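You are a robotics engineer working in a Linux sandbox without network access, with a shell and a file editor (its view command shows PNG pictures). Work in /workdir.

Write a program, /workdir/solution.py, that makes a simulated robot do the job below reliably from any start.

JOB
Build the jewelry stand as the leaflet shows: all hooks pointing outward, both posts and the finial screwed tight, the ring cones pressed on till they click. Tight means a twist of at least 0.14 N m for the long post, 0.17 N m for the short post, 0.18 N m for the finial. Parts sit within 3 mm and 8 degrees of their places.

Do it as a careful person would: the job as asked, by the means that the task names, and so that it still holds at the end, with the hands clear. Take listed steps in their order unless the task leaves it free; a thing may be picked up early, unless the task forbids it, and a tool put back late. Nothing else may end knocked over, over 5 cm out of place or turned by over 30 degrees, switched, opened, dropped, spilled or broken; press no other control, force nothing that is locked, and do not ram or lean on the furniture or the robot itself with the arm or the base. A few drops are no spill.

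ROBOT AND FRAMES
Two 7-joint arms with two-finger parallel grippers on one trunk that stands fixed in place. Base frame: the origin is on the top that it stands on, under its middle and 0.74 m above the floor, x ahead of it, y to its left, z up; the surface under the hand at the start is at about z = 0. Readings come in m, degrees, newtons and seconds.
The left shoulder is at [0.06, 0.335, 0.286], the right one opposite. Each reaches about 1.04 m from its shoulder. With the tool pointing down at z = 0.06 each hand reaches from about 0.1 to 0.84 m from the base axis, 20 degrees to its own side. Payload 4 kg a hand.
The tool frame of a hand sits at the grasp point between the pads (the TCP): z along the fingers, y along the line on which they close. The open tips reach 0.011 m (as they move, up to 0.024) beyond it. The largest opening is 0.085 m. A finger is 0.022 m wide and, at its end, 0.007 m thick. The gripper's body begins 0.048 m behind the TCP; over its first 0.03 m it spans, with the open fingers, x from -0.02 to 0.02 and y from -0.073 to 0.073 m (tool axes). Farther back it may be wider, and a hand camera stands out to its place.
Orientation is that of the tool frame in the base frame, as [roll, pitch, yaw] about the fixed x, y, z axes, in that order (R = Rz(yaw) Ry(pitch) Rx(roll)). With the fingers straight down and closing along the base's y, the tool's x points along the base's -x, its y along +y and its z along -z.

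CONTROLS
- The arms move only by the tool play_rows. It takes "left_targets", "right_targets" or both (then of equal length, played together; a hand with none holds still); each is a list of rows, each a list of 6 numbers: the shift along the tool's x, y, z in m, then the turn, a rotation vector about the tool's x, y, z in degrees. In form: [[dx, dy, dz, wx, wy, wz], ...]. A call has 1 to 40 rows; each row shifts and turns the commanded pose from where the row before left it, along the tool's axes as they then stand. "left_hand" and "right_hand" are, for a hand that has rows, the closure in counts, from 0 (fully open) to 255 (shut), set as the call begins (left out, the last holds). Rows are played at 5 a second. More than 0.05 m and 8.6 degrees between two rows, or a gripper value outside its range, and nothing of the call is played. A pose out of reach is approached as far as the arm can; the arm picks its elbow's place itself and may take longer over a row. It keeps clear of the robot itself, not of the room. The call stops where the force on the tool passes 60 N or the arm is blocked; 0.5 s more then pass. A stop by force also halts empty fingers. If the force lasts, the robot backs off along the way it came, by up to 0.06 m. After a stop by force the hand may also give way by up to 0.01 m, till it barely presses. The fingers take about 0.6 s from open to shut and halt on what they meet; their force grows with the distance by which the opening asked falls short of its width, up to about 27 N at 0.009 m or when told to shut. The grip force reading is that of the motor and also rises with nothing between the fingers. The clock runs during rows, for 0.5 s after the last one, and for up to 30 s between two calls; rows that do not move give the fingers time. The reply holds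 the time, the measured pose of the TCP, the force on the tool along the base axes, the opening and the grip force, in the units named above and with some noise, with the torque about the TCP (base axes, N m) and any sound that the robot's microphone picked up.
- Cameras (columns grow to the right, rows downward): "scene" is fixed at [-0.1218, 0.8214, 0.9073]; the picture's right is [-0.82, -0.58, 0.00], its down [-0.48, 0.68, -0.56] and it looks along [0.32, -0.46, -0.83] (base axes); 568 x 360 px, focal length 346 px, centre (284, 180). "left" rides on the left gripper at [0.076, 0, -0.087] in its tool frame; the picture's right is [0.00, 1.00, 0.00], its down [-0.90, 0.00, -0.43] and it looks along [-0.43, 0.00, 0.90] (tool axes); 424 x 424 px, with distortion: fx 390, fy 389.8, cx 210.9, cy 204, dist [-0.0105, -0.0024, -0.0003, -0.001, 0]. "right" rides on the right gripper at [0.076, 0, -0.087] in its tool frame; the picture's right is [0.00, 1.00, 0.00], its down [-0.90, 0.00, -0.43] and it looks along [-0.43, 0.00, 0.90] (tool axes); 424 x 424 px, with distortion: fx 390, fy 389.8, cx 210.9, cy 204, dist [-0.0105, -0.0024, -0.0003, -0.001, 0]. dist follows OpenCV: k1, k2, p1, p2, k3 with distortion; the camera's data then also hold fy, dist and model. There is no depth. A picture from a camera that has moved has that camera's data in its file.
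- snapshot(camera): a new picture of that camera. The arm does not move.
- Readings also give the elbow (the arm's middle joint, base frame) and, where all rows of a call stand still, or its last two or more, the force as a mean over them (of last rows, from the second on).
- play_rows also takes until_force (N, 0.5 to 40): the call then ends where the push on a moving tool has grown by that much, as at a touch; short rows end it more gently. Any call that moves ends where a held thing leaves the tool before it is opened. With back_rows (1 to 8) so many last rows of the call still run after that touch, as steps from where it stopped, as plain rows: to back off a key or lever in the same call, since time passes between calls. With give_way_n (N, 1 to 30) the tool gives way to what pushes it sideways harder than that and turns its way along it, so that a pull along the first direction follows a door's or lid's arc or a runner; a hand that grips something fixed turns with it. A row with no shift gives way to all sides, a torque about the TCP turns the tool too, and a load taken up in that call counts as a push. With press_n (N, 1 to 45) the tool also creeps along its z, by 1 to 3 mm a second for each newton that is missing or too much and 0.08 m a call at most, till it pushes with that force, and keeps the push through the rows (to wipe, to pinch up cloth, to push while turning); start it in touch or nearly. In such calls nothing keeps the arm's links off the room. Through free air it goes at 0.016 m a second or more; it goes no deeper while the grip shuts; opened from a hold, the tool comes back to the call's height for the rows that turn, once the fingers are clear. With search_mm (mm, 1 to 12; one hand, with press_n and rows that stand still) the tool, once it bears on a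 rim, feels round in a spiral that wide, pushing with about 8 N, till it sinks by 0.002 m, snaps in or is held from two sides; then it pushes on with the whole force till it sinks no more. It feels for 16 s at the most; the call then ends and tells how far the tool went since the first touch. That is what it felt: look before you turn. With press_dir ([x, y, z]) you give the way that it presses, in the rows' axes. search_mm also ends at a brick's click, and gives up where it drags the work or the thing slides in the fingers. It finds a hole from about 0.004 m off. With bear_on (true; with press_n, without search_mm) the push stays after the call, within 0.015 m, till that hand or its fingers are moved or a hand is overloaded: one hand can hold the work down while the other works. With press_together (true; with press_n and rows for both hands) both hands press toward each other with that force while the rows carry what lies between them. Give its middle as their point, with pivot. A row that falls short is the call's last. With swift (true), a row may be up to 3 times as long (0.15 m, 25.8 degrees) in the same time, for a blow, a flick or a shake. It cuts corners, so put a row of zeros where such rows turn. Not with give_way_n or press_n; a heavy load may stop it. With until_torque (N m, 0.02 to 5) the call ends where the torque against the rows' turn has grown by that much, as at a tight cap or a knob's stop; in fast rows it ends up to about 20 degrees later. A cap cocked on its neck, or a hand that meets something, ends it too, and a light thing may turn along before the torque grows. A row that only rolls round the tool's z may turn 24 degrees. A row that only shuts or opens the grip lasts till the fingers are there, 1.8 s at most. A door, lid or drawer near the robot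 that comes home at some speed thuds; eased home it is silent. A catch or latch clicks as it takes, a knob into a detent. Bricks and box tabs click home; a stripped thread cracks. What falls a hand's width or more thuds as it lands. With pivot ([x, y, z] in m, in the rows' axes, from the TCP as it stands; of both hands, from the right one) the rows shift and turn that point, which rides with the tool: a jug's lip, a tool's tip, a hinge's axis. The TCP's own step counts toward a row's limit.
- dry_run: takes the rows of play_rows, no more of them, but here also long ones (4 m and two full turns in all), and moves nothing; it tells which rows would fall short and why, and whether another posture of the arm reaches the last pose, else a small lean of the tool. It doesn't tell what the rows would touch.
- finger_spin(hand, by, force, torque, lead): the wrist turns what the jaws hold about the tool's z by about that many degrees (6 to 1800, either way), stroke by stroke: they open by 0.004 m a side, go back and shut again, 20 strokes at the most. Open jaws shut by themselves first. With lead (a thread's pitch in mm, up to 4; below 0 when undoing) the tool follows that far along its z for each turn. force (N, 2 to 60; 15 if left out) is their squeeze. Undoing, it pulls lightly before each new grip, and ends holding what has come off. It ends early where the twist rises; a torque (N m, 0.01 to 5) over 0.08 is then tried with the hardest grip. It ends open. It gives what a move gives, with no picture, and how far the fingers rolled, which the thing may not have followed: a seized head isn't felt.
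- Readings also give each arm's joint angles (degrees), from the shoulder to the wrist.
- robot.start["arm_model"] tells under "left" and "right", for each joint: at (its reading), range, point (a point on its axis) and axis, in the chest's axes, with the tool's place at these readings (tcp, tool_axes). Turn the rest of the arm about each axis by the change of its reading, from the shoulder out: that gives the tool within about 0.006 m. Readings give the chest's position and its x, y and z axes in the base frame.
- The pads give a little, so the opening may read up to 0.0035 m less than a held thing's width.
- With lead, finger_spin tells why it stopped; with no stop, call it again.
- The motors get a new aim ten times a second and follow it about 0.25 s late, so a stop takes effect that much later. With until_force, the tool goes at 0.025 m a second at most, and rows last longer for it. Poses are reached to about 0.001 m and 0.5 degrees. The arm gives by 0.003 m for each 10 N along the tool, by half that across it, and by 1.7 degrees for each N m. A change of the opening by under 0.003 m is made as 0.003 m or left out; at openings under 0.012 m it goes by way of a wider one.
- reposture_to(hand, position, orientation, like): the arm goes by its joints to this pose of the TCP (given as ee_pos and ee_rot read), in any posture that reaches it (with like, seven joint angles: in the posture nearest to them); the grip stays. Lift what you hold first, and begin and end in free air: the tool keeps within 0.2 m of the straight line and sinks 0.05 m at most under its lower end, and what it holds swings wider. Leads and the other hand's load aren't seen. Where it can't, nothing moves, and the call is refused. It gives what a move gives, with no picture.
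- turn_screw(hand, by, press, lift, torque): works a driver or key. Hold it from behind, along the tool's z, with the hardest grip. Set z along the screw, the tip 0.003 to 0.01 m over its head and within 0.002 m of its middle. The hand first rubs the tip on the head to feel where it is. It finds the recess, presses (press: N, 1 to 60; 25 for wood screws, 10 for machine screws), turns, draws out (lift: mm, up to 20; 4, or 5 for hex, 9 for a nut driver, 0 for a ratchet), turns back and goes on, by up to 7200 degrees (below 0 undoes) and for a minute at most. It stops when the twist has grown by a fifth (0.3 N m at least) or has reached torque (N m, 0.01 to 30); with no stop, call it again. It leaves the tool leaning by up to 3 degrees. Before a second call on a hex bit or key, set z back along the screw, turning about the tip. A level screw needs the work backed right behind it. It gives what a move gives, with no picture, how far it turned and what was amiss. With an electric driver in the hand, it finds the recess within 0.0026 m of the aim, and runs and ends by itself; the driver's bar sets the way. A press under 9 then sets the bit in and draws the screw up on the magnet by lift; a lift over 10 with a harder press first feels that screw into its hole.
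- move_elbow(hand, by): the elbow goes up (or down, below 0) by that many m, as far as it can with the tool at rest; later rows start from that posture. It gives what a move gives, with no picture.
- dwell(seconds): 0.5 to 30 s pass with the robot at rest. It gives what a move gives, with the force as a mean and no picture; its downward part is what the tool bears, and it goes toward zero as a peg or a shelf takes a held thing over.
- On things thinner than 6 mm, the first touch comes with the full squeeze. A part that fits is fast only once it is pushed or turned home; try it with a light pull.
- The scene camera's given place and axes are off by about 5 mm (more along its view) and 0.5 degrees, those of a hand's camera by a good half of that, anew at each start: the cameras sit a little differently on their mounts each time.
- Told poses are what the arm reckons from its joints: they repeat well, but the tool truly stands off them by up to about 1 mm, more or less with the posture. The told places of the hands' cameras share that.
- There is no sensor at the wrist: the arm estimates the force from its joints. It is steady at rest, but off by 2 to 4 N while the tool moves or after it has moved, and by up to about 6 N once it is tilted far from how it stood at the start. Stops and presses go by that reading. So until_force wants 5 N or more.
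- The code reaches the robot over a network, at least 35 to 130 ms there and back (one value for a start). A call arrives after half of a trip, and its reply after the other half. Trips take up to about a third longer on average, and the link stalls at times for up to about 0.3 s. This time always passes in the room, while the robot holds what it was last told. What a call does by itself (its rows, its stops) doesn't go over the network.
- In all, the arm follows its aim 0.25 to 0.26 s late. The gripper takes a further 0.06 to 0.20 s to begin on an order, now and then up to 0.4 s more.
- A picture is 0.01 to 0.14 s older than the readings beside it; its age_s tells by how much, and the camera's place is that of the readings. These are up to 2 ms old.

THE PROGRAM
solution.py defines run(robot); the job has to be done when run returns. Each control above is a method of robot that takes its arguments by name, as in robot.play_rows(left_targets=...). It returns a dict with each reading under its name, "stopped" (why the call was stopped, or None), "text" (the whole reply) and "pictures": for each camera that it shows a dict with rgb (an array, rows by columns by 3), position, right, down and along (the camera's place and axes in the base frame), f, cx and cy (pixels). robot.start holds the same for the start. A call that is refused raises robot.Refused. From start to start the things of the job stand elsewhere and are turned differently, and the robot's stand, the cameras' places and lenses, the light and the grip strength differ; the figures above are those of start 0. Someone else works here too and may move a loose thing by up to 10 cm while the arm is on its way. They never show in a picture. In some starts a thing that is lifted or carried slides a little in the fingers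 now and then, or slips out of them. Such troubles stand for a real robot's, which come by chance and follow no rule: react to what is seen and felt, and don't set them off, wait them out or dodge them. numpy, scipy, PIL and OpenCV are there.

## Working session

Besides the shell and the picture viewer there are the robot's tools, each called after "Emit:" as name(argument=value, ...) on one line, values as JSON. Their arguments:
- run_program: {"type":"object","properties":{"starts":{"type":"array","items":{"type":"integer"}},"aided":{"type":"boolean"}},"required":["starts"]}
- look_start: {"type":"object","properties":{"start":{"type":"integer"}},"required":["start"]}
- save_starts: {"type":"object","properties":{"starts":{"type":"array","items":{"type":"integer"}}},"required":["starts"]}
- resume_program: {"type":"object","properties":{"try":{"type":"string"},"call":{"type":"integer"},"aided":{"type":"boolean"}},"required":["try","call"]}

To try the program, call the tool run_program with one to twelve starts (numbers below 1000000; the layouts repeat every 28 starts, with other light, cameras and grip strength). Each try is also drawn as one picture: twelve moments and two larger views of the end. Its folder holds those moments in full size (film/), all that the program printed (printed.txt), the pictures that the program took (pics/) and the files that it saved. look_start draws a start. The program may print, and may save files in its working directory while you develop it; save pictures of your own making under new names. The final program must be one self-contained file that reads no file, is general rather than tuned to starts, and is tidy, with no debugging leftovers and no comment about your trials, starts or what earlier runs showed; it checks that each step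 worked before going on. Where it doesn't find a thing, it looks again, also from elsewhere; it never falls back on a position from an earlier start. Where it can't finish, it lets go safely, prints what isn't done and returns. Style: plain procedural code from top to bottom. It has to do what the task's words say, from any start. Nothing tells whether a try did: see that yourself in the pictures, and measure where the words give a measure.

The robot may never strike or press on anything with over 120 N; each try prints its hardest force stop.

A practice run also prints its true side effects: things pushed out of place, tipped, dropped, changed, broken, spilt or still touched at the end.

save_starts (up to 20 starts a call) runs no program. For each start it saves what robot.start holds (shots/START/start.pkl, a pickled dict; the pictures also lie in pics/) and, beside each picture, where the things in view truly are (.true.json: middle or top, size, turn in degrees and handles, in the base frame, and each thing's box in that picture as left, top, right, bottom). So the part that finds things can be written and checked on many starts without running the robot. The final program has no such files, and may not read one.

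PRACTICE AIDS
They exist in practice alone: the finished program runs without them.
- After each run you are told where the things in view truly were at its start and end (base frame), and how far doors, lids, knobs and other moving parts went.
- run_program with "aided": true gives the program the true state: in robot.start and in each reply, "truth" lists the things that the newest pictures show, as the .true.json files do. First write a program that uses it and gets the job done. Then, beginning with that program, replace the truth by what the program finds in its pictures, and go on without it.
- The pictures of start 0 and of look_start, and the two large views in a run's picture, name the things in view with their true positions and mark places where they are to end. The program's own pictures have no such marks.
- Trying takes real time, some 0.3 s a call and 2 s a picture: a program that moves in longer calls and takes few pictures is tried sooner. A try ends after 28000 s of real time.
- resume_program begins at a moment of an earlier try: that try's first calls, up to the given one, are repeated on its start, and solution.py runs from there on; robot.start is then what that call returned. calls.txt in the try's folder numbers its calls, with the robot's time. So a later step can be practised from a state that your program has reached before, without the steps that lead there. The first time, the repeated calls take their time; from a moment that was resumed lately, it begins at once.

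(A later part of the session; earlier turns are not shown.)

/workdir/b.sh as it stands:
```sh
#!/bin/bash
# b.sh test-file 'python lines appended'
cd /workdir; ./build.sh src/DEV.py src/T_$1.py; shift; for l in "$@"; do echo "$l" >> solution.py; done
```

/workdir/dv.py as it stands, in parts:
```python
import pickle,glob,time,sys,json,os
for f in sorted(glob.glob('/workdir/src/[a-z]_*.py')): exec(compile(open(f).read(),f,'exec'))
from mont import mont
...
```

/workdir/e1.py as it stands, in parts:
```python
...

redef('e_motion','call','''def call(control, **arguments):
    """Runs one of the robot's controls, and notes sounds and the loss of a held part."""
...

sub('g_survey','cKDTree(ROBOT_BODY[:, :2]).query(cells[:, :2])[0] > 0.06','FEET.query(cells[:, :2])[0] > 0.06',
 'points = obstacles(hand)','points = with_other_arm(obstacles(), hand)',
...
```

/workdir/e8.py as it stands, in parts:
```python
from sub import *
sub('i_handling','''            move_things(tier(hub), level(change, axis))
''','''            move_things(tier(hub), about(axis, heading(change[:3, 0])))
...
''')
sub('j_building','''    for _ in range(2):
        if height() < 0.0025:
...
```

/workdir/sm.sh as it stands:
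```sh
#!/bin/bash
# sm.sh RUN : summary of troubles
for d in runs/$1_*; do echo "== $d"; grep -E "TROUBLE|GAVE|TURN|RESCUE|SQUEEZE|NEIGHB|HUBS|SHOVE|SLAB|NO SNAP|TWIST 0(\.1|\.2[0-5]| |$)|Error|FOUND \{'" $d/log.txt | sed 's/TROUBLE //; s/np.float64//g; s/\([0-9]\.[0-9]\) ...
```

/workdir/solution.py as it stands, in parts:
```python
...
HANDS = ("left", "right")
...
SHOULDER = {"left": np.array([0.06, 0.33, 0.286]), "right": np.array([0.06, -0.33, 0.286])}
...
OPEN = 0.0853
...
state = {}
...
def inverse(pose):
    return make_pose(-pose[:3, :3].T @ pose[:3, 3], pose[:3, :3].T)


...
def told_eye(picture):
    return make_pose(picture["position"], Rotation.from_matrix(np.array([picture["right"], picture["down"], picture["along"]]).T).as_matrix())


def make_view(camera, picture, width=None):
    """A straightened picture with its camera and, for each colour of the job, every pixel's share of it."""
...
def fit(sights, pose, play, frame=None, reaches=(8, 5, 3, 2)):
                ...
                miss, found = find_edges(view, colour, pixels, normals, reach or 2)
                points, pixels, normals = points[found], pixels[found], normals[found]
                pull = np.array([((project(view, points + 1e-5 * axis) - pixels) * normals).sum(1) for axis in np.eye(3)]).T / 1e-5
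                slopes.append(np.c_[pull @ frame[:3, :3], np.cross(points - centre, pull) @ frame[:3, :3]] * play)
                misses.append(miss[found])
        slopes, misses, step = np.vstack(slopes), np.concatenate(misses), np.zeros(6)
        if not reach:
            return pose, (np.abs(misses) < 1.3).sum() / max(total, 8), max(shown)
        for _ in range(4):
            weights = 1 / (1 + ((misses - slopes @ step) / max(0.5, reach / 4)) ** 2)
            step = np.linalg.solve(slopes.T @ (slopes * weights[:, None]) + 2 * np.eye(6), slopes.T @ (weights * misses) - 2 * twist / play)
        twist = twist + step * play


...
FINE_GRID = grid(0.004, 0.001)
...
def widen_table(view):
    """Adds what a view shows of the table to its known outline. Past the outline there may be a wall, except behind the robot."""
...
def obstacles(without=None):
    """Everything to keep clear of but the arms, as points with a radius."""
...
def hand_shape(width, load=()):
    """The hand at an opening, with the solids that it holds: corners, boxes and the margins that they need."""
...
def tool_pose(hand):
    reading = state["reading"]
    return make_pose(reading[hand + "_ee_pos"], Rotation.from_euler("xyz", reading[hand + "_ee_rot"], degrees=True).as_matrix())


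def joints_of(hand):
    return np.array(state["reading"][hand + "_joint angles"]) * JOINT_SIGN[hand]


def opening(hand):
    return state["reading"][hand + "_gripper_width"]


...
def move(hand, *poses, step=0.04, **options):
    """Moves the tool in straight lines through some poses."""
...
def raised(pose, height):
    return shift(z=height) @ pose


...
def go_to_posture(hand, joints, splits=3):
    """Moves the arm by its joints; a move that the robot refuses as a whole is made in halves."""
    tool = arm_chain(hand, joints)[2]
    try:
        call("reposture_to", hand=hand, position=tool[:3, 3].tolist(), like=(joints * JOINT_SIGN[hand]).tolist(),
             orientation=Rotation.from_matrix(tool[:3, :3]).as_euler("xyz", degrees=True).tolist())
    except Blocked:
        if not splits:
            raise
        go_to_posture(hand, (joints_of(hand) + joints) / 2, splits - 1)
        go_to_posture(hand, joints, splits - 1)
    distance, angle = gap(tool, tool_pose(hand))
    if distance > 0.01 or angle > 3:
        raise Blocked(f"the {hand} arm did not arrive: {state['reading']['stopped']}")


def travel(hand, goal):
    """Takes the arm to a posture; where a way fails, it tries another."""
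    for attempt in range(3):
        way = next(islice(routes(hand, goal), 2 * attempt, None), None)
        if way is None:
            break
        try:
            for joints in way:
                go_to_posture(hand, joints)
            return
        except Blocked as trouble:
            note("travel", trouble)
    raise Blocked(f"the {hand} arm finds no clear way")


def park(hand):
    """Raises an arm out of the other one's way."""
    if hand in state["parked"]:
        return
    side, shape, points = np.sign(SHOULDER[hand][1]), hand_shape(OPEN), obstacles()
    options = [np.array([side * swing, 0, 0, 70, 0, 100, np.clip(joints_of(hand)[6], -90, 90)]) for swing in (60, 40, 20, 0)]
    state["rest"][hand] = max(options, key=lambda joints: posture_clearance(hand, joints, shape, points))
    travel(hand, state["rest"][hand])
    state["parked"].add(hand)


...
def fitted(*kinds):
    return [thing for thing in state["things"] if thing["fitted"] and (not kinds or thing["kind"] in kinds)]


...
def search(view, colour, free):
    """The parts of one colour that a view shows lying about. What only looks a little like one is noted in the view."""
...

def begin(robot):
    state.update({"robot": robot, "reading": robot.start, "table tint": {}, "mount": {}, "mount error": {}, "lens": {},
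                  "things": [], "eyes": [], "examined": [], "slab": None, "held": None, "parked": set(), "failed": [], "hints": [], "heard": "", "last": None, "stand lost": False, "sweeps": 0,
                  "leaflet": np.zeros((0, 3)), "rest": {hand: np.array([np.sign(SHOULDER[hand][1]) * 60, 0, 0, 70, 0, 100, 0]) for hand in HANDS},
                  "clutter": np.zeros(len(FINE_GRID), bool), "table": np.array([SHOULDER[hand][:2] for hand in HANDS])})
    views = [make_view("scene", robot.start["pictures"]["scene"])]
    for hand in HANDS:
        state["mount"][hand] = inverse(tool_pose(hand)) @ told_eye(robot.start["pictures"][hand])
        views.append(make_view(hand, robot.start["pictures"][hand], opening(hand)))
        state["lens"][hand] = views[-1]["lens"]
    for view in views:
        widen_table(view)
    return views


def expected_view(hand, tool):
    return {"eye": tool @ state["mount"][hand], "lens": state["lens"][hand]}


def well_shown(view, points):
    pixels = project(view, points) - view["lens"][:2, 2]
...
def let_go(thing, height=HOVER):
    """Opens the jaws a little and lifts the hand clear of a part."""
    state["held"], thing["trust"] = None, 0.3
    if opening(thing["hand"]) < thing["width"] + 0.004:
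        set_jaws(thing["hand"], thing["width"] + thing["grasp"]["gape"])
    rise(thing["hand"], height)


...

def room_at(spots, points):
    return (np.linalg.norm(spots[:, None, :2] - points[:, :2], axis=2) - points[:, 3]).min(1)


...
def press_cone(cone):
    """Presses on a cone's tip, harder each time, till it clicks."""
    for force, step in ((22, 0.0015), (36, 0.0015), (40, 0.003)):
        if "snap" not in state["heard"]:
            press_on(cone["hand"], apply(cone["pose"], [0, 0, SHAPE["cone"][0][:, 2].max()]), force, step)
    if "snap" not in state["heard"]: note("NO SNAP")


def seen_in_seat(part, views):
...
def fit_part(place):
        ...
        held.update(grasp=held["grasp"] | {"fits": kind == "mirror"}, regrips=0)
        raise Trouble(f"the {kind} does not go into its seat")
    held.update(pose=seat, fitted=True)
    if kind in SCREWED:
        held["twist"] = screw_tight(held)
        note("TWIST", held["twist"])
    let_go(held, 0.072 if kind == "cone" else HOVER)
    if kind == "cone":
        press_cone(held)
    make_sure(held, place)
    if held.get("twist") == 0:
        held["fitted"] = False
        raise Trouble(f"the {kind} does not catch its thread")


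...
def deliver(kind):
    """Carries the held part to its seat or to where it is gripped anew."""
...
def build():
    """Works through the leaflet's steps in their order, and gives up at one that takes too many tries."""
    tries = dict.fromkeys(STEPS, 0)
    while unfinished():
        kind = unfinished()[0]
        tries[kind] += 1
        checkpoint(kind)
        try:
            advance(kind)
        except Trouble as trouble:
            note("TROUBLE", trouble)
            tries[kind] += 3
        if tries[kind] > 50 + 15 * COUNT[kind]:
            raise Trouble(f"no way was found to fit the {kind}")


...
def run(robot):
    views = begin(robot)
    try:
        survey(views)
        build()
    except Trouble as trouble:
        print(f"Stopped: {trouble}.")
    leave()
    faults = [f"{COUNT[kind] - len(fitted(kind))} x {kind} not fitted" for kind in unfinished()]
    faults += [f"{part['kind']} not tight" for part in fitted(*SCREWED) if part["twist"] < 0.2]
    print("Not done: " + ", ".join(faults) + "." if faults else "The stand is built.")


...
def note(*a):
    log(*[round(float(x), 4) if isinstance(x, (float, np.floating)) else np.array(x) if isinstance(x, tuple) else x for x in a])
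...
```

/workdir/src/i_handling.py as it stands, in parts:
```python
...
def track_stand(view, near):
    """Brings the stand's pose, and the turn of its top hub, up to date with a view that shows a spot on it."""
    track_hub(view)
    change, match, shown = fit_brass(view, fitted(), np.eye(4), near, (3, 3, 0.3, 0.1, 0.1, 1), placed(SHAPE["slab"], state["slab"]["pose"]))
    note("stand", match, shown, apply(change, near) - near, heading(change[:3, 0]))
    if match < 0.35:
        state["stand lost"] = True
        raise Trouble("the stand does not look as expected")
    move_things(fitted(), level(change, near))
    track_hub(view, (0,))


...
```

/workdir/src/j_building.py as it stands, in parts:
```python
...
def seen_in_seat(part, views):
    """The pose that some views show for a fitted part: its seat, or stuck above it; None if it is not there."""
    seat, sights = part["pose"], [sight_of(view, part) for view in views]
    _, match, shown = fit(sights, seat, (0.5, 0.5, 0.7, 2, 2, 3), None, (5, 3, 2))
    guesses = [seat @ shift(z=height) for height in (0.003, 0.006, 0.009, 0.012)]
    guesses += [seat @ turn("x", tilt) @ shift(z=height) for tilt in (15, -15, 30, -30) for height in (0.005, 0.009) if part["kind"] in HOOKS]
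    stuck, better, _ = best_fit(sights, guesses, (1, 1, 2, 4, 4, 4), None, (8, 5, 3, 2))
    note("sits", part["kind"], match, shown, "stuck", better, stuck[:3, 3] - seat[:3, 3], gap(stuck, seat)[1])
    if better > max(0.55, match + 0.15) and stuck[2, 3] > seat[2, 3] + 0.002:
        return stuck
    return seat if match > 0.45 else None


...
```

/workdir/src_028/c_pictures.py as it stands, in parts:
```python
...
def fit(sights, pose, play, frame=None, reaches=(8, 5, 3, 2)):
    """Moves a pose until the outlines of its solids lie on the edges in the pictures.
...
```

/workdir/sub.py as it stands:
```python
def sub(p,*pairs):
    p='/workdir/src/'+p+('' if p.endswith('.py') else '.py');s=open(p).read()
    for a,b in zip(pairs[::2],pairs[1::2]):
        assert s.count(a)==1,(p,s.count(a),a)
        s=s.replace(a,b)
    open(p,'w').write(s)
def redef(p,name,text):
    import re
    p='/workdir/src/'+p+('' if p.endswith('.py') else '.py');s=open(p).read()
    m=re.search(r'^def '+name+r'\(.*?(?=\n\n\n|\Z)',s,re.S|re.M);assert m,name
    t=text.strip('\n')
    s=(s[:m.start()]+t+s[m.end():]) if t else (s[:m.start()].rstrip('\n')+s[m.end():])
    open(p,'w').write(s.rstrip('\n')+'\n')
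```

```bash
cd /workdir && python - <<'E'
from sub import *
sub('j_building','''    """Presses on a cone's tip, harder each time, till it clicks."""''','''    """Presses on a cone's tip, harder each time, till it clicks; tells whether it did."""''',
'''    if "snap" not in state["heard"]: note("NO SNAP")
''','''    if "snap" not in state["heard"]: note("NO SNAP")
    return "snap" in state["heard"]
''','        press_cone(held)\n','        held["clicked"] = press_cone(held)\n')
sub('g_survey','''@ state["mount"][hand]
    return match
''','''@ state["mount"][hand]
''')
redef('g_survey','begin','''
def begin(robot):
    """Sets up what is known at the outset, and gives the first views."""
    state.update({
        "robot": robot, "reading": robot.start, "heard": "", "held": None, "parked": set(),
        "rest": {hand: rest_posture(hand, 60, 0) for hand in HANDS},
        "table tint": {}, "mount": {}, "mount error": {}, "lens": {},
        "table": np.array([SHOULDER[hand][:2] for hand in HANDS]), "leaflet": np.zeros((0, 3)), "clutter": np.zeros(len(FINE_GRID), bool),
        "things": [], "slab": None, "stand lost": False, "last": None,
        "eyes": [], "examined": [], "failed": [], "hints": [], "sweeps": 0,
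    })
    views = [make_view("scene", robot.start["pictures"]["scene"])]
    for hand in HANDS:
        state["mount"][hand] = inverse(tool_pose(hand)) @ told_eye(robot.start["pictures"][hand])
        views.append(make_view(hand, robot.start["pictures"][hand], opening(hand)))
        state["lens"][hand] = views[-1]["lens"]
    for view in views:
        widen_table(view)
    return views
''')
sub('e_motion','''def park(hand):''','''def rest_posture(hand, swing, spin):
    return np.array([np.sign(SHOULDER[hand][1]) * swing, 0, 0, 70, 0, 100, np.clip(spin, -90, 90)])


def park(hand):''','''    side, shape, points = np.sign(SHOULDER[hand][1]), hand_shape(OPEN), obstacles()
    options = [np.array([side * swing, 0, 0, 70, 0, 100, np.clip(joints_of(hand)[6], -90, 90)]) for swing in (60, 40, 20, 0)]
''','''    shape, points = hand_shape(OPEN), obstacles()
    options = [rest_posture(hand, swing, joints_of(hand)[6]) for swing in (60, 40, 20, 0)]
''')
sub('i_handling','''def room_at(spots, points):''','''def put_down_here():
    """Lowers the held part till it touches what is under it, and lets it go."""
    held = state["held"]
    tool = tool_pose(held["hand"])
    move(held["hand"], raised(tool, -tool[2, 3]), step=0.003, until_force=7)
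    held["pose"] = tool_pose(held["hand"]) @ held["grip"]
    let_go(held)


def room_at(spots, points):''')
sub('k_run','''    for _ in range(4):
        try:
            if state["held"]:
                deliver(None)
''','''    for attempt in range(6):
        try:
            if state["held"] and attempt < 3:
                deliver(None)
            elif state["held"]:
                put_down_here()
''','''    print("Not done''','''    faults += ["a cone did not click" for cone in fitted("cone") if not cone.get("clicked")]
    print("Not done''','if part["twist"] < 0.2]','if part.get("twist", 0) < 0.2]')
E
cat > final.py <<'E'
# builds the final solution.py: the sources without the development calls
import glob,re,py_compile,ast
s=''.join(open(f).read() for f in sorted(glob.glob('/workdir/src/[a-z]_*.py')))
s=s.replace('''        except Blocked as trouble:
            note("travel", trouble)
''','''        except Blocked:
            continue
''').replace('note("TROUBLE", trouble)','print(f"At the {kind}: {trouble}.")')
s=re.sub(r'^ *(if [^\n]*: )?(note|checkpoint)\([^\n]*\n','',s,flags=re.M)
assert not re.search(r'\b(note|checkpoint)\(',s)
open('/workdir/solution.py','w').write(s);py_compile.compile('/workdir/solution.py',doraise=True)
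tree=ast.parse(s);loads={n.id for n in ast.walk(tree) if isinstance(n,ast.Name) and isinstance(n.ctx,ast.Load)}
for n in tree.body:
    names=[n.name] if isinstance(n,(ast.FunctionDef,ast.ClassDef)) else [m.id for m in ast.walk(n) if isinstance(m,ast.Name) and isinstance(m.ctx,ast.Store)]
    for x in names:
        if x not in loads and x!='run': print('unused',x)
    if isinstance(n,ast.FunctionDef):
        L={m.id for m in ast.walk(n) if isinstance(m,ast.Name) and isinstance(m.ctx,ast.Load)}
        S={m.id for m in ast.walk(n) if isinstance(m,ast.Name) and isinstance(m.ctx,ast.Store)}
        if S-L-{'_'}: print('unused local',n.name,S-L-{'_'})
import builtins
defined={m.id for m in ast.walk(tree) if isinstance(m,ast.Name) and isinstance(m.ctx,ast.Store)}|{m.arg for m in ast.walk(tree) if isinstance(m,ast.arg)}|{m.name for m in ast.walk(tree) if isinstance(m,(ast.FunctionDef,ast.ClassDef,ast.ExceptHandler))}|{(a.asname or a.name) for m in ast.walk(tree) if isinstance(m,(ast.Import,ast.ImportFrom)) for a in m.names}
print('undefined',loads-defined-set(dir(builtins)),len(s.split('\n')),'lines; longest',max(map(len,s.split('\n'))))
E
python final.py; ./b.sh a
```

```text
unused local track_stand {'shown'}
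unused local seen_in_seat {'shown'}
undefined set() 2105 lines; longest 163
2205 solution.py
```

```bash
cd /workdir && python - <<'E'
from sub import *
sub('i_handling','change, match, shown = fit_brass','change, match, _ = fit_brass','note("stand", match, shown,','note("stand", match,')
sub('j_building','_, match, shown = fit(sights, seat, (0.5, 0.5, 0.7, 2, 2, 3), None, (5, 3, 2))','match = fit(sights, seat, (0.5, 0.5, 0.7, 2, 2, 3), None, (5, 3, 2))[1]','match, shown, "stuck"','match, "stuck"')
E
python final.py; ./b.sh a; rm -rf src_031; cp -r src src_031; df -h /workdir | tail -1; du -sh runs
```

```text
undefined set() 2105 lines; longest 163
2205 solution.py
/dev/vda        252G  8.4G   73G  11% /
6.8G	runs
```

Emit:
run_program(starts=[75,76,56,57,58,59,60,61,62,63], aided=true)

```text
start 75: the program ran to its end; ended at 2156 s after 875 calls; force stops 0; side effects: none; picture: runs/031_start75/film.png
truly, at the start (base frame, m): marble slab middle [0.24, 0.1, 0.016], turned -90.0 degrees; earring dish middle [0.302, 0.475, 0.013], turned 169.0 degrees; two-sided mirror middle [0.332, 0.339, 0.041], turned -94.0 degrees; six-way hub middle [0.407, 0.093, 0.013], turned -150.0 degrees; long hook middle [0.338, -0.111, 0.007], turned 54.0 degrees; long hook middle [0.424, -0.186, 0.007], turned 121.0 degrees; long hook middle [0.07, -0.22, 0.007], turned 45.0 degrees; long hook middle [0.123, -0.017, 0.007], turned -78.0 degrees; long hook middle [0.345, -0.344, 0.007], turned 29.0 degrees; four-way hub middle [0.459, 0.344, 0.013], turned 144.0 degrees; short hook middle [0.009, 0.412, 0.007], turned -1.0 degrees; short hook middle [0.203, 0.304, 0.007], turned 118.0 degrees; short hook middle [0.071, 0.234, 0.007], turned 33.0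 degrees; ring cone middle [0.068, -0.108, 0.008], turned -157.0 degrees; ring cone middle [0.42, -0.103, 0.008], turned 9.0 degrees; long post middle [0.362, -0.008, 0.054], turned -66.0 degrees
truly, at the end (base frame, m): marble slab middle [0.239, 0.099, 0.016], turned -90.0 degrees; earring dish middle [0.211, 0.208, 0.031], turned 116.0 degrees; two-sided mirror middle [0.285, 0.2, 0.059], turned -90.0 degrees; six-way hub middle [0.239, 0.1, 0.101], turned -148.0 degrees; long hook middle [0.241, 0.033, 0.108], turned -88.0 degrees; long hook middle [0.298, 0.069, 0.106], turned -28.0 degrees; long hook middle [0.295, 0.135, 0.108], turned 32.0 degrees; long hook middle [0.181, 0.13, 0.108], turned 152.0 degrees; long hook middle [0.182, 0.064, 0.106], turned -148.0 degrees; long hook middle [0.237, 0.166, 0.106], turned 92.0 degrees; four-way hub middle [0.239, 0.099, 0.167], turned 93.0 degrees; short hook middle [0.183, 0.096, 0.174], turned -177.0 degrees; short hook middle [0.242, 0.043, 0.174], turned -86.0 degrees; short hook middle [0.294, 0.102, 0.174], turned 3.0 degrees; short hook middle [0.236, 0.155, 0.174], turned 89.0 degrees; ring cone middle [0.279, 0.009, 0.047], turned 55.0 degrees
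[] 2156 2867

start 76: the program ran to its end; ended at 1891 s after 712 calls; force stops 0; side effects: none; picture: runs/031_start76/film.png
truly, at the start (base frame, m): marble slab middle [0.299, -0.149, 0.016], turned -89.0 degrees; earring dish middle [0.408, 0.236, 0.013], turned 34.0 degrees; two-sided mirror middle [0.292, 0.074, 0.041], turned -91.0 degrees; six-way hub middle [0.469, -0.398, 0.013], turned 67.0 degrees; long hook middle [0.373, -0.543, 0.007], turned -93.0 degrees; long hook middle [0.468, -0.517, 0.007], turned 15.0 degrees; long hook middle [0.365, -0.655, 0.007], turned -80.0 degrees; long hook middle [0.129, -0.414, 0.007], turned -143.0 degrees; long hook middle [0.274, -0.458, 0.007], turned -42.0 degrees; long hook middle [0.223, -0.608, 0.007], turned -22.0 degrees; four-way hub middle [0.475, 0.113, 0.013], turned 5.0 degrees; short hook middle [0.163, 0.339, 0.007], turned -150.0 degrees; short hook middle [0.103, -0.056, 0.007], turned -46.0 degrees; short hook middle [0.146, 0.081, 0.007], turned -46.0 degrees; short hook middle [0.224, 0.21, 0.008], turned -68.0 degrees; ring cone middle [0.09, -0.534, 0.008], turned 125.0 degrees
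truly, at the end (base frame, m): marble slab middle [0.299, -0.149, 0.016], turned -89.0 degrees; earring dish middle [0.269, -0.042, 0.031], turned 4.0 degrees; six-way hub middle [0.299, -0.15, 0.101], turned 150.0 degrees; long hook middle [0.356, -0.182, 0.108], turned -30.0 degrees; long hook middle [0.241, -0.116, 0.106], turned 150.0 degrees; long hook middle [0.299, -0.217, 0.106], turned -90.0 degrees; long hook middle [0.242, -0.183, 0.108], turned -150.0 degrees; four-way hub middle [0.3, -0.149, 0.167], turned 1.0 degrees; short hook middle [0.244, -0.15, 0.174], turned -179.0 degrees; short hook middle [0.356, -0.149, 0.174], turned -1.0 degrees; short hook middle [0.299, -0.094, 0.174], turned 90.0 degrees; short hook middle [0.3, -0.205, 0.174], turned -89.0 degrees; ring cone middle [0.341, -0.239, 0.047], turned -96.0 degrees; ring cone middle [0.261, -0.24, 0.047], turned -67.0 degrees; ring cone middle [0.301, -0.274, 0.047], turned -99.0 degrees; long post middle [0.299, -0.149, 0.072], turned -70.0 degrees
[] 1891 2439

start 56: the program ran to its end; ended at 1885 s after 694 calls; force stops 0; side effects: none; picture: runs/031_start56/film.png
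truly, at the start (base frame, m): marble slab middle [0.29, 0.25, 0.016], turned -90.0 degrees; earring dish middle [0.132, 0.675, 0.013], turned -169.0 degrees; two-sided mirror middle [0.369, 0.499, 0.041], turned -87.0 degrees; six-way hub middle [0.461, 0.276, 0.013], turned -48.0 degrees; long hook middle [0.39, -0.034, 0.007], turned -126.0 degrees; long hook middle [0.508, 0.093, 0.007], turned 133.0 degrees; long hook middle [0.411, -0.163, 0.007], turned 1.0 degrees; long hook middle [0.222, -0.179, 0.007], turned -167.0 degrees; long hook middle [0.126, 0.15, 0.007], turned -42.0 degrees; four-way hub middle [0.471, 0.625, 0.013], turned 163.0 degrees; short hook middle [0.339, 0.62, 0.007], turned 101.0 degrees; short hook middle [0.244, 0.452, 0.007], turned -80.0 degrees; short hook middle [0.591, 0.5, 0.007], turned -21.0 degrees; ring cone middle [0.243, 0.037, 0.008], turned -134.0 degrees; ring cone middle [0.163, 0.281, 0.008], turned 9.0 degrees; ring cone middle [0.115, -0.003, 0.008], turned -116.0 degrees
truly, at the end (base frame, m): marble slab middle [0.29, 0.249, 0.016], turned -90.0 degrees; earring dish middle [0.262, 0.356, 0.031], turned 121.0 degrees; two-sided mirror middle [0.336, 0.348, 0.059], turned -90.0 degrees; six-way hub middle [0.29, 0.249, 0.101], turned -30.0 degrees; long hook middle [0.347, 0.216, 0.108], turned -32.0 degrees; long hook middle [0.29, 0.315, 0.108], turned 90.0 degrees; long hook middle [0.232, 0.215, 0.106], turned -150.0 degrees; long hook middle [0.348, 0.282, 0.106], turned 30.0 degrees; long hook middle [0.291, 0.183, 0.108], turned -90.0 degrees; long hook middle [0.233, 0.281, 0.108], turned 150.0 degrees; four-way hub middle [0.289, 0.249, 0.167], turned 90.0 degrees; short hook middle [0.345,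 0.248, 0.174], turned -3.0 degrees; short hook middle [0.289, 0.305, 0.174], turned 90.0 degrees; short hook middle [0.233, 0.249, 0.174], turned 180.0 degrees; short hook middle [0.289, 0.193, 0.174], turned -90.0 degrees; ring cone middle [0.33, 0.159, 0.047], turned -28.0 degrees
[] 1884 2462

start 57: the program ran to its end; ended at 2130 s after 835 calls; force stops 0; side effects: none; picture: runs/031_start57/film.png
truly, at the start (base frame, m): marble slab middle [0.29, 0.25, 0.016], turned -90.0 degrees; earring dish middle [0.422, 0.292, 0.013], turned -12.0 degrees; two-sided mirror middle [0.361, 0.459, 0.041], turned -99.0 degrees; six-way hub middle [0.453, 0.01, 0.013], turned -70.0 degrees; long hook middle [0.167, -0.244, 0.007], turned -89.0 degrees; long hook middle [0.158, 0.261, 0.007], turned 105.0 degrees; long hook middle [0.311, -0.017, 0.02], turned -163.0 degrees; long hook middle [0.118, 0.034, 0.007], turned 159.0 degrees; long hook middle [0.365, -0.107, 0.007], turned 93.0 degrees; four-way hub middle [0.53, 0.572, 0.013], turned -84.0 degrees; short hook middle [0.356, 0.575, 0.007], turned 151.0 degrees; short hook middle [0.435, 0.563, 0.007], turned -145.0 degrees; short hook middle [0.379, 0.693, 0.007], turned -169.0 degrees; ring cone middle [0.486, 0.211, 0.008], turned 154.0 degrees; ring cone middle [0.504, -0.115, 0.008], turned 113.0 degrees; long post middle [0.403, 0.149, 0.054], turned -57.0 degrees
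truly, at the end (base frame, m): marble slab middle [0.29, 0.25, 0.016], turned -90.0 degrees; earring dish middle [0.262, 0.359, 0.031], turned -4.0 degrees; two-sided mirror middle [0.335, 0.35, 0.059], turned -90.0 degrees; six-way hub middle [0.29, 0.251, 0.101], turned -29.0 degrees; long hook middle [0.348, 0.218, 0.106], turned -29.0 degrees; long hook middle [0.233, 0.216, 0.106], turned -149.0 degrees; long hook middle [0.232, 0.282, 0.108], turned 153.0 degrees; long hook middle [0.291, 0.185, 0.108], turned -89.0 degrees; four-way hub middle [0.29, 0.251, 0.167], turned -89.0 degrees; short hook middle [0.234, 0.251, 0.174], turned 178.0 degrees; short hook middle [0.345, 0.251, 0.174], turned 0.0 degrees; short hook middle [0.29, 0.307, 0.174], turned 90.0 degrees; short hook middle [0.29, 0.195, 0.174], turned -88.0 degrees; ring cone middle [0.289, 0.125, 0.047], turned -20.0 degrees; ring cone middle [0.25, 0.16, 0.047], turned 156.0 degrees; ring cone middle [0.33, 0.16, 0.047], turned -124.0 degrees
[] 2130 2715

start 58: the program ran to its end; ended at 1823 s after 688 calls; force stops 0; side effects: none; picture: runs/031_start58/film.png
truly, at the start (base frame, m): marble slab middle [0.285, -0.148, 0.016], turned -90.0 degrees; earring dish middle [0.146, 0.033, 0.013], turned -146.0 degrees; six-way hub middle [0.495, -0.368, 0.013], turned -84.0 degrees; long hook middle [0.442, -0.141, 0.007], turned 123.0 degrees; long hook middle [0.172, -0.574, 0.007], turned -71.0 degrees; long hook middle [0.512, -0.481, 0.007], turned -128.0 degrees; long hook middle [0.161, -0.376, 0.007], turned -158.0 degrees; four-way hub middle [0.5, 0.172, 0.013], turned 76.0 degrees; short hook middle [0.155, 0.308, 0.007], turned 79.0 degrees; short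 hook middle [0.233, 0.136, 0.008], turned 73.0 degrees; short hook middle [0.071, 0.149, 0.007], turned 61.0 degrees; ring cone middle [0.406, -0.273, 0.008], turned 98.0 degrees; ring cone middle [0.149, -0.344, 0.008], turned -69.0 degrees; ring cone middle [0.246, -0.554, 0.008], turned -38.0 degrees; long post middle [0.482, -0.217, 0.054], turned -85.0 degrees; short post middle [0.458, 0.057, 0.013], turned 69.0 degrees
truly, at the end (base frame, m): marble slab middle [0.285, -0.148, 0.016], turned -90.0 degrees; earring dish middle [0.257, -0.04, 0.031], turned -177.0 degrees; two-sided mirror middle [0.331, -0.048, 0.059], turned -90.0 degrees; six-way hub middle [0.284, -0.148, 0.101], turned -28.0 degrees; long hook middle [0.34, -0.113, 0.108], turned 32.0 degrees; long hook middle [0.283, -0.082, 0.108], turned 92.0 degrees; long hook middle [0.286, -0.215, 0.106], turned -88.0 degrees; long hook middle [0.228, -0.182, 0.108], turned -149.0 degrees; long hook middle [0.343, -0.18, 0.106], turned -28.0 degrees; long hook middle [0.227, -0.116, 0.108], turned 150.0 degrees; four-way hub middle [0.285, -0.148, 0.167], turned -1.0 degrees; short hook middle [0.229, -0.147, 0.174], turned 179.0 degrees; short hook middle [0.286, -0.092, 0.174], turned 90.0 degrees; short hook middle [0.283, -0.203, 0.174], turned -91.0 degrees; short hook middle [0.34, -0.148, 0.174], turned 1.0 degrees; ring cone middle [0.285, -0.273, 0.047], turned -78.0 degrees
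[] 1823 2405

start 59: the program ran to its end; ended at 1868 s after 738 calls; force stops 0; side effects: none; picture: runs/031_start59/film.png
truly, at the start (base frame, m): marble slab middle [0.356, 0.068, 0.016], turned 4.0 degrees; earring dish middle [0.281, 0.195, 0.013], turned -92.0 degrees; two-sided mirror middle [0.362, 0.272, 0.041], turned -105.0 degrees; six-way hub middle [0.463, -0.167, 0.013], turned -87.0 degrees; long hook middle [0.494, -0.311, 0.007], turned 73.0 degrees; long hook middle [0.234, -0.397, 0.007], turned -74.0 degrees; long hook middle [0.553, -0.224, 0.007], turned 1.0 degrees; long hook middle [0.353, -0.316, 0.007], turned 2.0 degrees; long hook middle [0.108, -0.073, 0.007], turned 103.0 degrees; long hook middle [0.361, -0.237, 0.009], turned -49.0 degrees; four-way hub middle [0.543, 0.358, 0.013], turned -173.0 degrees; short hook middle [0.143, 0.03, 0.007], turned -130.0 degrees; ring cone middle [0.176, -0.301, 0.008], turned -121.0 degrees; ring cone middle [0.452, -0.064, 0.008], turned -75.0 degrees; long post middle [0.336, -0.116, 0.054], turned -58.0 degrees; short post middle [0.108, 0.242, 0.013], turned 3.0 degrees
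truly, at the end (base frame, m): marble slab middle [0.356, 0.067, 0.016], turned 3.0 degrees; earring dish middle [0.249, 0.033, 0.031], turned -108.0 degrees; two-sided mirror middle [0.254, 0.108, 0.059], turned -177.0 degrees; six-way hub middle [0.356, 0.067, 0.101], turned -57.0 degrees; long hook middle [0.326, 0.007, 0.106], turned -117.0 degrees; long hook middle [0.392, 0.01, 0.106], turned -57.0 degrees; long hook middle [0.385, 0.126, 0.106], turned 63.0 degrees; long hook middle [0.319, 0.123, 0.106], turned 123.0 degrees; long hook middle [0.29, 0.062, 0.108], turned -177.0 degrees; long hook middle [0.421, 0.069, 0.108], turned 1.0 degrees; four-way hub middle [0.356, 0.067, 0.167], turned 93.0 degrees; short hook middle [0.359, 0.011, 0.174], turned -89.0 degrees; short hook middle [0.3, 0.064, 0.174], turned -178.0 degrees; short hook middle [0.353, 0.123, 0.174], turned 93.0 degrees; short hook middle [0.412, 0.07, 0.174], turned 2.0 degrees; ring cone middle [0.443, 0.112, 0.047], turned -26.0 degrees
[] 1868 2465

start 60: the program ran to its end; ended at 3135 s after 1323 calls; force stops 0; side effects: none; picture: runs/031_start60/film.png
truly, at the start (base frame, m): marble slab middle [0.29, 0.25, 0.016], turned -90.0 degrees; two-sided mirror middle [0.378, 0.497, 0.041], turned -56.0 degrees; six-way hub middle [0.187, -0.007, 0.013], turned -119.0 degrees; long hook middle [0.114, 0.235, 0.007], turned 31.0 degrees; long hook middle [0.408, 0.041, 0.007], turned -22.0 degrees; long hook middle [0.405, -0.098, 0.007], turned -122.0 degrees; long hook middle [0.55, -0.05, 0.007], turned 61.0 degrees; long hook middle [0.266, -0.07, 0.005], turned 98.0 degrees; long hook middle [0.187, -0.229, 0.007], turned 97.0 degrees; four-way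 hub middle [0.446, 0.385, 0.013], turned 94.0 degrees; short hook middle [0.359, 0.613, 0.007], turned -98.0 degrees; short hook middle [0.484, 0.525, 0.007], turned -15.0 degrees; short hook middle [0.16, 0.33, 0.007], turned -85.0 degrees; ring cone middle [0.468, 0.179, 0.008], turned 158.0 degrees; ring cone middle [0.428, -0.184, 0.008], turned -40.0 degrees; ring cone middle [0.154, 0.139, 0.008], turned -129.0 degrees
truly, at the end (base frame, m): marble slab middle [0.29, 0.25, 0.016], turned -90.0 degrees; earring dish middle [0.262, 0.358, 0.031], turned -81.0 degrees; two-sided mirror middle [0.336, 0.35, 0.059], turned 90.0 degrees; six-way hub middle [0.29, 0.25, 0.101], turned -149.0 degrees; long hook middle [0.234, 0.214, 0.108], turned -145.0 degrees; long hook middle [0.348, 0.219, 0.108], turned -24.0 degrees; long hook middle [0.232, 0.282, 0.108], turned 152.0 degrees; long hook middle [0.292, 0.184, 0.108], turned -87.0 degrees; long hook middle [0.347, 0.282, 0.108], turned 29.0 degrees; four-way hub middle [0.29, 0.25, 0.167], turned 90.0 degrees; short hook middle [0.346, 0.251, 0.174], turned 0.0 degrees; short hook middle [0.29, 0.194, 0.174], turned -91.0 degrees; short hook middle [0.235, 0.25, 0.174], turned -179.0 degrees; short hook middle [0.16, -0.255, 0.007], turned -137.0 degrees; ring cone middle [0.33, 0.16, 0.047], turned -77.0 degrees; ring cone middle [0.29, 0.125, 0.047], turned 70.0 degrees
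['short hook'] 3134 3468

start 61: the program ran to its end; ended at 1755 s after 637 calls; force stops 0; side effects: none; picture: runs/031_start61/film.png
truly, at the start (base frame, m): marble slab middle [0.277, 0.046, 0.016], turned -93.0 degrees; earring dish middle [0.185, 0.278, 0.013], turned 24.0 degrees; two-sided mirror middle [0.31, 0.258, 0.041], turned -95.0 degrees; six-way hub middle [0.47, -0.157, 0.013], turned 80.0 degrees; long hook middle [0.56, -0.26, 0.007], turned -22.0 degrees; long hook middle [0.375, -0.493, 0.007], turned -8.0 degrees; long hook middle [0.407, -0.48, 0.007], turned -17.0 degrees; long hook middle [0.126, -0.41, 0.007], turned 85.0 degrees; long hook middle [0.19, -0.163, 0.007], turned -111.0 degrees; long hook middle [0.494, -0.351, 0.009], turned -22.0 degrees; four-way hub middle [0.475, 0.278, 0.013], turned -91.0 degrees; short hook middle [0.312, 0.358, 0.007], turned 102.0 degrees; short hook middle [0.51, 0.035, 0.007], turned 99.0 degrees; short hook middle [0.417, 0.398, 0.007], turned 108.0 degrees; ring cone middle [0.46, -0.258, 0.008], turned 53.0 degrees; ring cone middle [0.1, -0.188, 0.008], turned -106.0 degrees
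truly, at the end (base frame, m): marble slab middle [0.277, 0.046, 0.016], turned -93.0 degrees; earring dish middle [0.255, 0.155, 0.031], turned -49.0 degrees; two-sided mirror middle [0.329, 0.143, 0.059], turned -93.0 degrees; six-way hub middle [0.277, 0.046, 0.101], turned 87.0 degrees; long hook middle [0.273, -0.02, 0.108], turned -94.0 degrees; long hook middle [0.218, 0.015, 0.106], turned -153.0 degrees; long hook middle [0.333, 0.009, 0.108], turned -33.0 degrees; long hook middle [0.337, 0.076, 0.108], turned 27.0 degrees; long hook middle [0.223, 0.082, 0.108], turned 146.0 degrees; long hook middle [0.281, 0.112, 0.106], turned 87.0 degrees; four-way hub middle [0.277, 0.046, 0.167], turned -90.0 degrees; short hook middle [0.277, -0.01, 0.174], turned -90.0 degrees; short hook middle [0.277, 0.101, 0.174], turned 90.0 degrees; short hook middle [0.221, 0.046, 0.174], turned 177.0 degrees; short hook middle [0.333, 0.045, 0.174], turned -1.0 degrees; ring cone middle [0.232, -0.042, 0.047], turned 137.0 degrees
[] 1755 2358

start 62: the program ran to its end; ended at 1908 s after 764 calls; force stops 0; side effects: none; picture: runs/031_start62/film.png
truly, at the start (base frame, m): marble slab middle [0.29, 0.05, 0.016], turned -90.0 degrees; earring dish middle [0.355, 0.405, 0.013], turned -124.0 degrees; two-sided mirror middle [0.351, 0.276, 0.041], turned -94.0 degrees; six-way hub middle [0.47, -0.325, 0.013], turned 99.0 degrees; long hook middle [0.435, 0.105, 0.007], turned -33.0 degrees; long hook middle [0.418, 0.016, 0.007], turned 148.0 degrees; long hook middle [0.484, -0.141, 0.007], turned 121.0 degrees; long hook middle [0.17, -0.366, 0.007], turned -73.0 degrees; long hook middle [0.149, -0.266, 0.007], turned 62.0 degrees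; four-way hub middle [0.458, 0.221, 0.013], turned -152.0 degrees; short hook middle [0.428, 0.356, 0.007], turned 89.0 degrees; short hook middle [0.584, 0.374, 0.007], turned -165.0 degrees; short hook middle [0.466, 0.423, 0.007], turned 172.0 degrees; ring cone middle [0.249, -0.177, 0.008], turned -80.0 degrees; ring cone middle [0.263, -0.447, 0.008], turned 81.0 degrees; ring cone middle [0.253, -0.311, 0.008], turned -72.0 degrees
truly, at the end (base frame, m): marble slab middle [0.29, 0.05, 0.016], turned -90.0 degrees; earring dish middle [0.262, 0.158, 0.031], turned -175.0 degrees; two-sided mirror middle [0.336, 0.15, 0.059], turned -90.0 degrees; six-way hub middle [0.29, 0.05, 0.101], turned -152.0 degrees; long hook middle [0.288, -0.017, 0.106], turned -92.0 degrees; long hook middle [0.346, 0.015, 0.108], turned -32.0 degrees; long hook middle [0.233, 0.085, 0.106], turned 148.0 degrees; long hook middle [0.231, 0.019, 0.106], turned -152.0 degrees; long hook middle [0.292, 0.117, 0.106], turned 88.0 degrees; long hook middle [0.349, 0.081, 0.108], turned 28.0 degrees; four-way hub middle [0.29, 0.05, 0.167], turned 178.0 degrees; short hook middle [0.346, 0.047, 0.174], turned -4.0 degrees; short hook middle [0.288, -0.006, 0.174], turned -92.0 degrees; short hook middle [0.292, 0.106, 0.174], turned 86.0 degrees; short hook middle [0.234, 0.052, 0.174], turned 178.0 degrees; ring cone middle [0.29, -0.075, 0.047], turned 19.0 degrees
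[] 1908 2473

start 63: the program ran to its end; ended at 2020 s after 741 calls; force stops 0; side effects: none; picture: runs/031_start63/film.png
truly, at the start (base frame, m): marble slab middle [0.24, 0.1, 0.016], turned -90.0 degrees; two-sided mirror middle [0.428, 0.22, 0.041], turned -71.0 degrees; six-way hub middle [0.457, -0.257, 0.013], turned 73.0 degrees; long hook middle [0.351, -0.306, 0.007], turned -100.0 degrees; long hook middle [0.512, -0.153, 0.007], turned -54.0 degrees; four-way hub middle [0.508, 0.469, 0.013], turned -72.0 degrees; short hook middle [0.347, 0.365, 0.007], turned -146.0 degrees; ring cone middle [0.369, -0.089, 0.008], turned -30.0 degrees; long post middle [0.348, 0.04, 0.054], turned -74.0 degrees; short post middle [0.421, 0.069, 0.013], turned -46.0 degrees; finial middle [0.352, 0.286, 0.014], turned -85.0 degrees; leaflet middle [0.594, 0.147, 0.133], turned -88.0 degrees; mirror holder middle [0.428, 0.22, 0.007], turned -71.0 degrees; long hook holder middle [0.265, -0.21, 0.01], turned -90.0 degrees
truly, at the end (base frame, m): marble slab middle [0.24, 0.1, 0.016], turned -90.0 degrees; earring dish middle [0.213, 0.208, 0.031], turned 81.0 degrees; two-sided mirror middle [0.287, 0.201, 0.059], turned -90.0 degrees; six-way hub middle [0.24, 0.1, 0.101], turned 91.0 degrees; long hook middle [0.298, 0.067, 0.108], turned -30.0 degrees; long hook middle [0.24, 0.033, 0.106], turned -89.0 degrees; long hook middle [0.183, 0.132, 0.108], turned 151.0 degrees; short hook middle [0.185, 0.099, 0.174], turned -179.0 degrees; short hook middle [0.24, 0.156, 0.174], turned 91.0 degrees; ring cone middle [0.2, 0.01, 0.047], turned -70.0 degrees; ring cone middle [0.24, -0.025, 0.047], turned 7.0 degrees; ring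 cone middle [0.28, 0.01, 0.047], turned 90.0 degrees; long post middle [0.24, 0.1, 0.072], turned -80.0 degrees; finial middle [0.24, 0.1, 0.199], turned -95.0 degrees
[] 2020 2677
```

```bash
cd /workdir; W=900 ./sm.sh 031; grep -h GROWN runs/031*/log.txt | awk '{print $3,$4}' | sort | uniq -c
```

```text
== runs/031_start56
607 there was no way to fit a six-way hub | 607 SQUEEZE six-way hub 308.7 | 646 there was no way to fit a six-way hub | 756 long hook was not gripped well | 769 long hook is not where it was | 925 long hook was not gripped well | 978 long hook lies otherwise than expected | 1104 TURN 3.7 | 1539 short hook does not look as expected | 1601 TURN 3.421 | 1879 HUBS [(-0.3), (-1.3)] | 

== runs/031_start57
74 RESCUE long hook [0.1 0.2 0.007 ] 698.7 19.419 | 447 long post sits badly in fingers | 629 six-way hub sits badly in fingers | 845 long hook slipped out of fingers | 939 long hook was not gripped well | 955 left arm finds no clear way | 1013 long hook does not look as expected | 1161 there was no way to fit a long hook | 1176 long hook does not look as expected | 1228 long hook sits badly in fingers | 1271 TURN 4.5 | 1312 short post slipped out of fingers | 1740 TURN 7.449 | 1860 finial slipped out of fingers | 2125 HUBS [(0.1), (-1.0)] | 

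== runs/031_start58
71 RESCUE cone [ 0.1 -0.3  0.0] 936.3 740.789 | 899 long hook lies otherwise than expected | 966 TURN 5.3 | 1357 short hook does not look as expected | 1435 short hook lies otherwise than expected | 1442 short hook is not where it was | 1447 short hook lies otherwise than expected | 1454 short hook is not where it was | 1460 short hook lies otherwise than expected | 1466 short hook is not where it was | 1472 short hook lies otherwise than expected | 1478 short hook is not where it was | 1513 TURN 10.9 | 1817 HUBS [(1.6), (-0.8)] | 

== runs/031_start59
139 dish was not gripped well | 142 dish is not where it was | 892 there was no way to fit a long hook | 967 TURN 2.5 | 1002 left arm finds no clear way | 1303 short hook does not look as expected | 1339 short hook sits badly in fingers | 1488 there is no room to grip short hook | 1500 there was no way to fit a short hook | 1506 SQUEEZE short hook 466.7 | 1524 there was no way to fit a short hook | 1571 TURN 4.6 | 1862 HUBS [(-0.9), (-0.0)] | 

== runs/031_start60
88 RESCUE short hook [0.1 0.3 0.007 ] 749.545 199.4 | 436 cone does not look as expected | 625 there was no way to fit a six-way hub | 625 SQUEEZE six-way hub 797.2 | 666 there was no way to fit a six-way hub | 1059 TURN 5.5 | 1078 TURN -2.3 | 1332 four-way hub sits badly in fingers | 1537 short hook was not gripped well | 1644 short hook is not where it was | 1711 short hook lies otherwise than expected | 1727 short hook slipped out of fingers | 1735 there was no way to fit a short hook | 1880 a short hook was missing | 1980 right arm finds no clear way | 2102 a short hook was missing | 3123 right arm finds no clear way | 3123 GAVE UP no way was found to fit short hook | 

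== runs/031_start61
1038 short post is not where it was | 1465 TURN 7.0 | 1748 HUBS [(-3.1), (0.1)] | 

== runs/031_start62
214 left arm finds no clear way | 687 right arm finds no clear way | 930 left arm finds no clear way | 1181 TURN 1.448 | 1609 TURN 7.1 | 1901 HUBS [(2.1), (1.5)] | 

== runs/031_start63
203 dish was not gripped well | 205 dish is not where it was | 468 RESCUE long hook [ 0.1 -0.0  0.0] 1328.9 714.4 | 485 long hook does not look as expected | 1131 TURN -5.0 | 1168 short post slipped out of fingers | 1188 there was no way to fit a short post | 1188 SHOVE short post [ 0.4  0.4  0.      0.1 -0.9  0.0] [0.4 0.0 0.0] | 1224 there was no way to fit a short post | 1451 four-way hub sits badly in fingers | 1701 TURN 9.7 | 1780 finial slipped out of fingers | 1786 there was no way to fit a finial | 1795 finial lies otherwise than expected | 2014 HUBS [(0.0), (-0.5)] | 

== runs/031_start75
422 left arm finds no clear way | 1435 there is no room to grip short hook | 1699 short hook does not look as expected | 1740 TURN 9.2 | 1792 right arm finds no clear way | 1840 finial does not look as expected | 2149 HUBS [(-0.5), (0.9)] | 

== runs/031_start76
80 RESCUE short hook [ 0.0 -0.0  0.007 ] 226.8 89.6 | 138 RESCUE finial [ 0.1 -0.2  0.0] 436.9 29.4 | 755 long hook slipped out of fingers | 1074 TURN 2.2 | 1114 short post was not gripped well | 1125 short post is not where it was | 1576 TURN 7.5 | 1612 finial does not look as expected | 1886 HUBS [(-0.0), (0.6)] | 

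      1 0.008 7
      1 0.014 None
      3 0.02 1
      8 0.02 2
      4 0.02 3
      2 0.02 4
      2 0.02 5
      1 0.02 None
```

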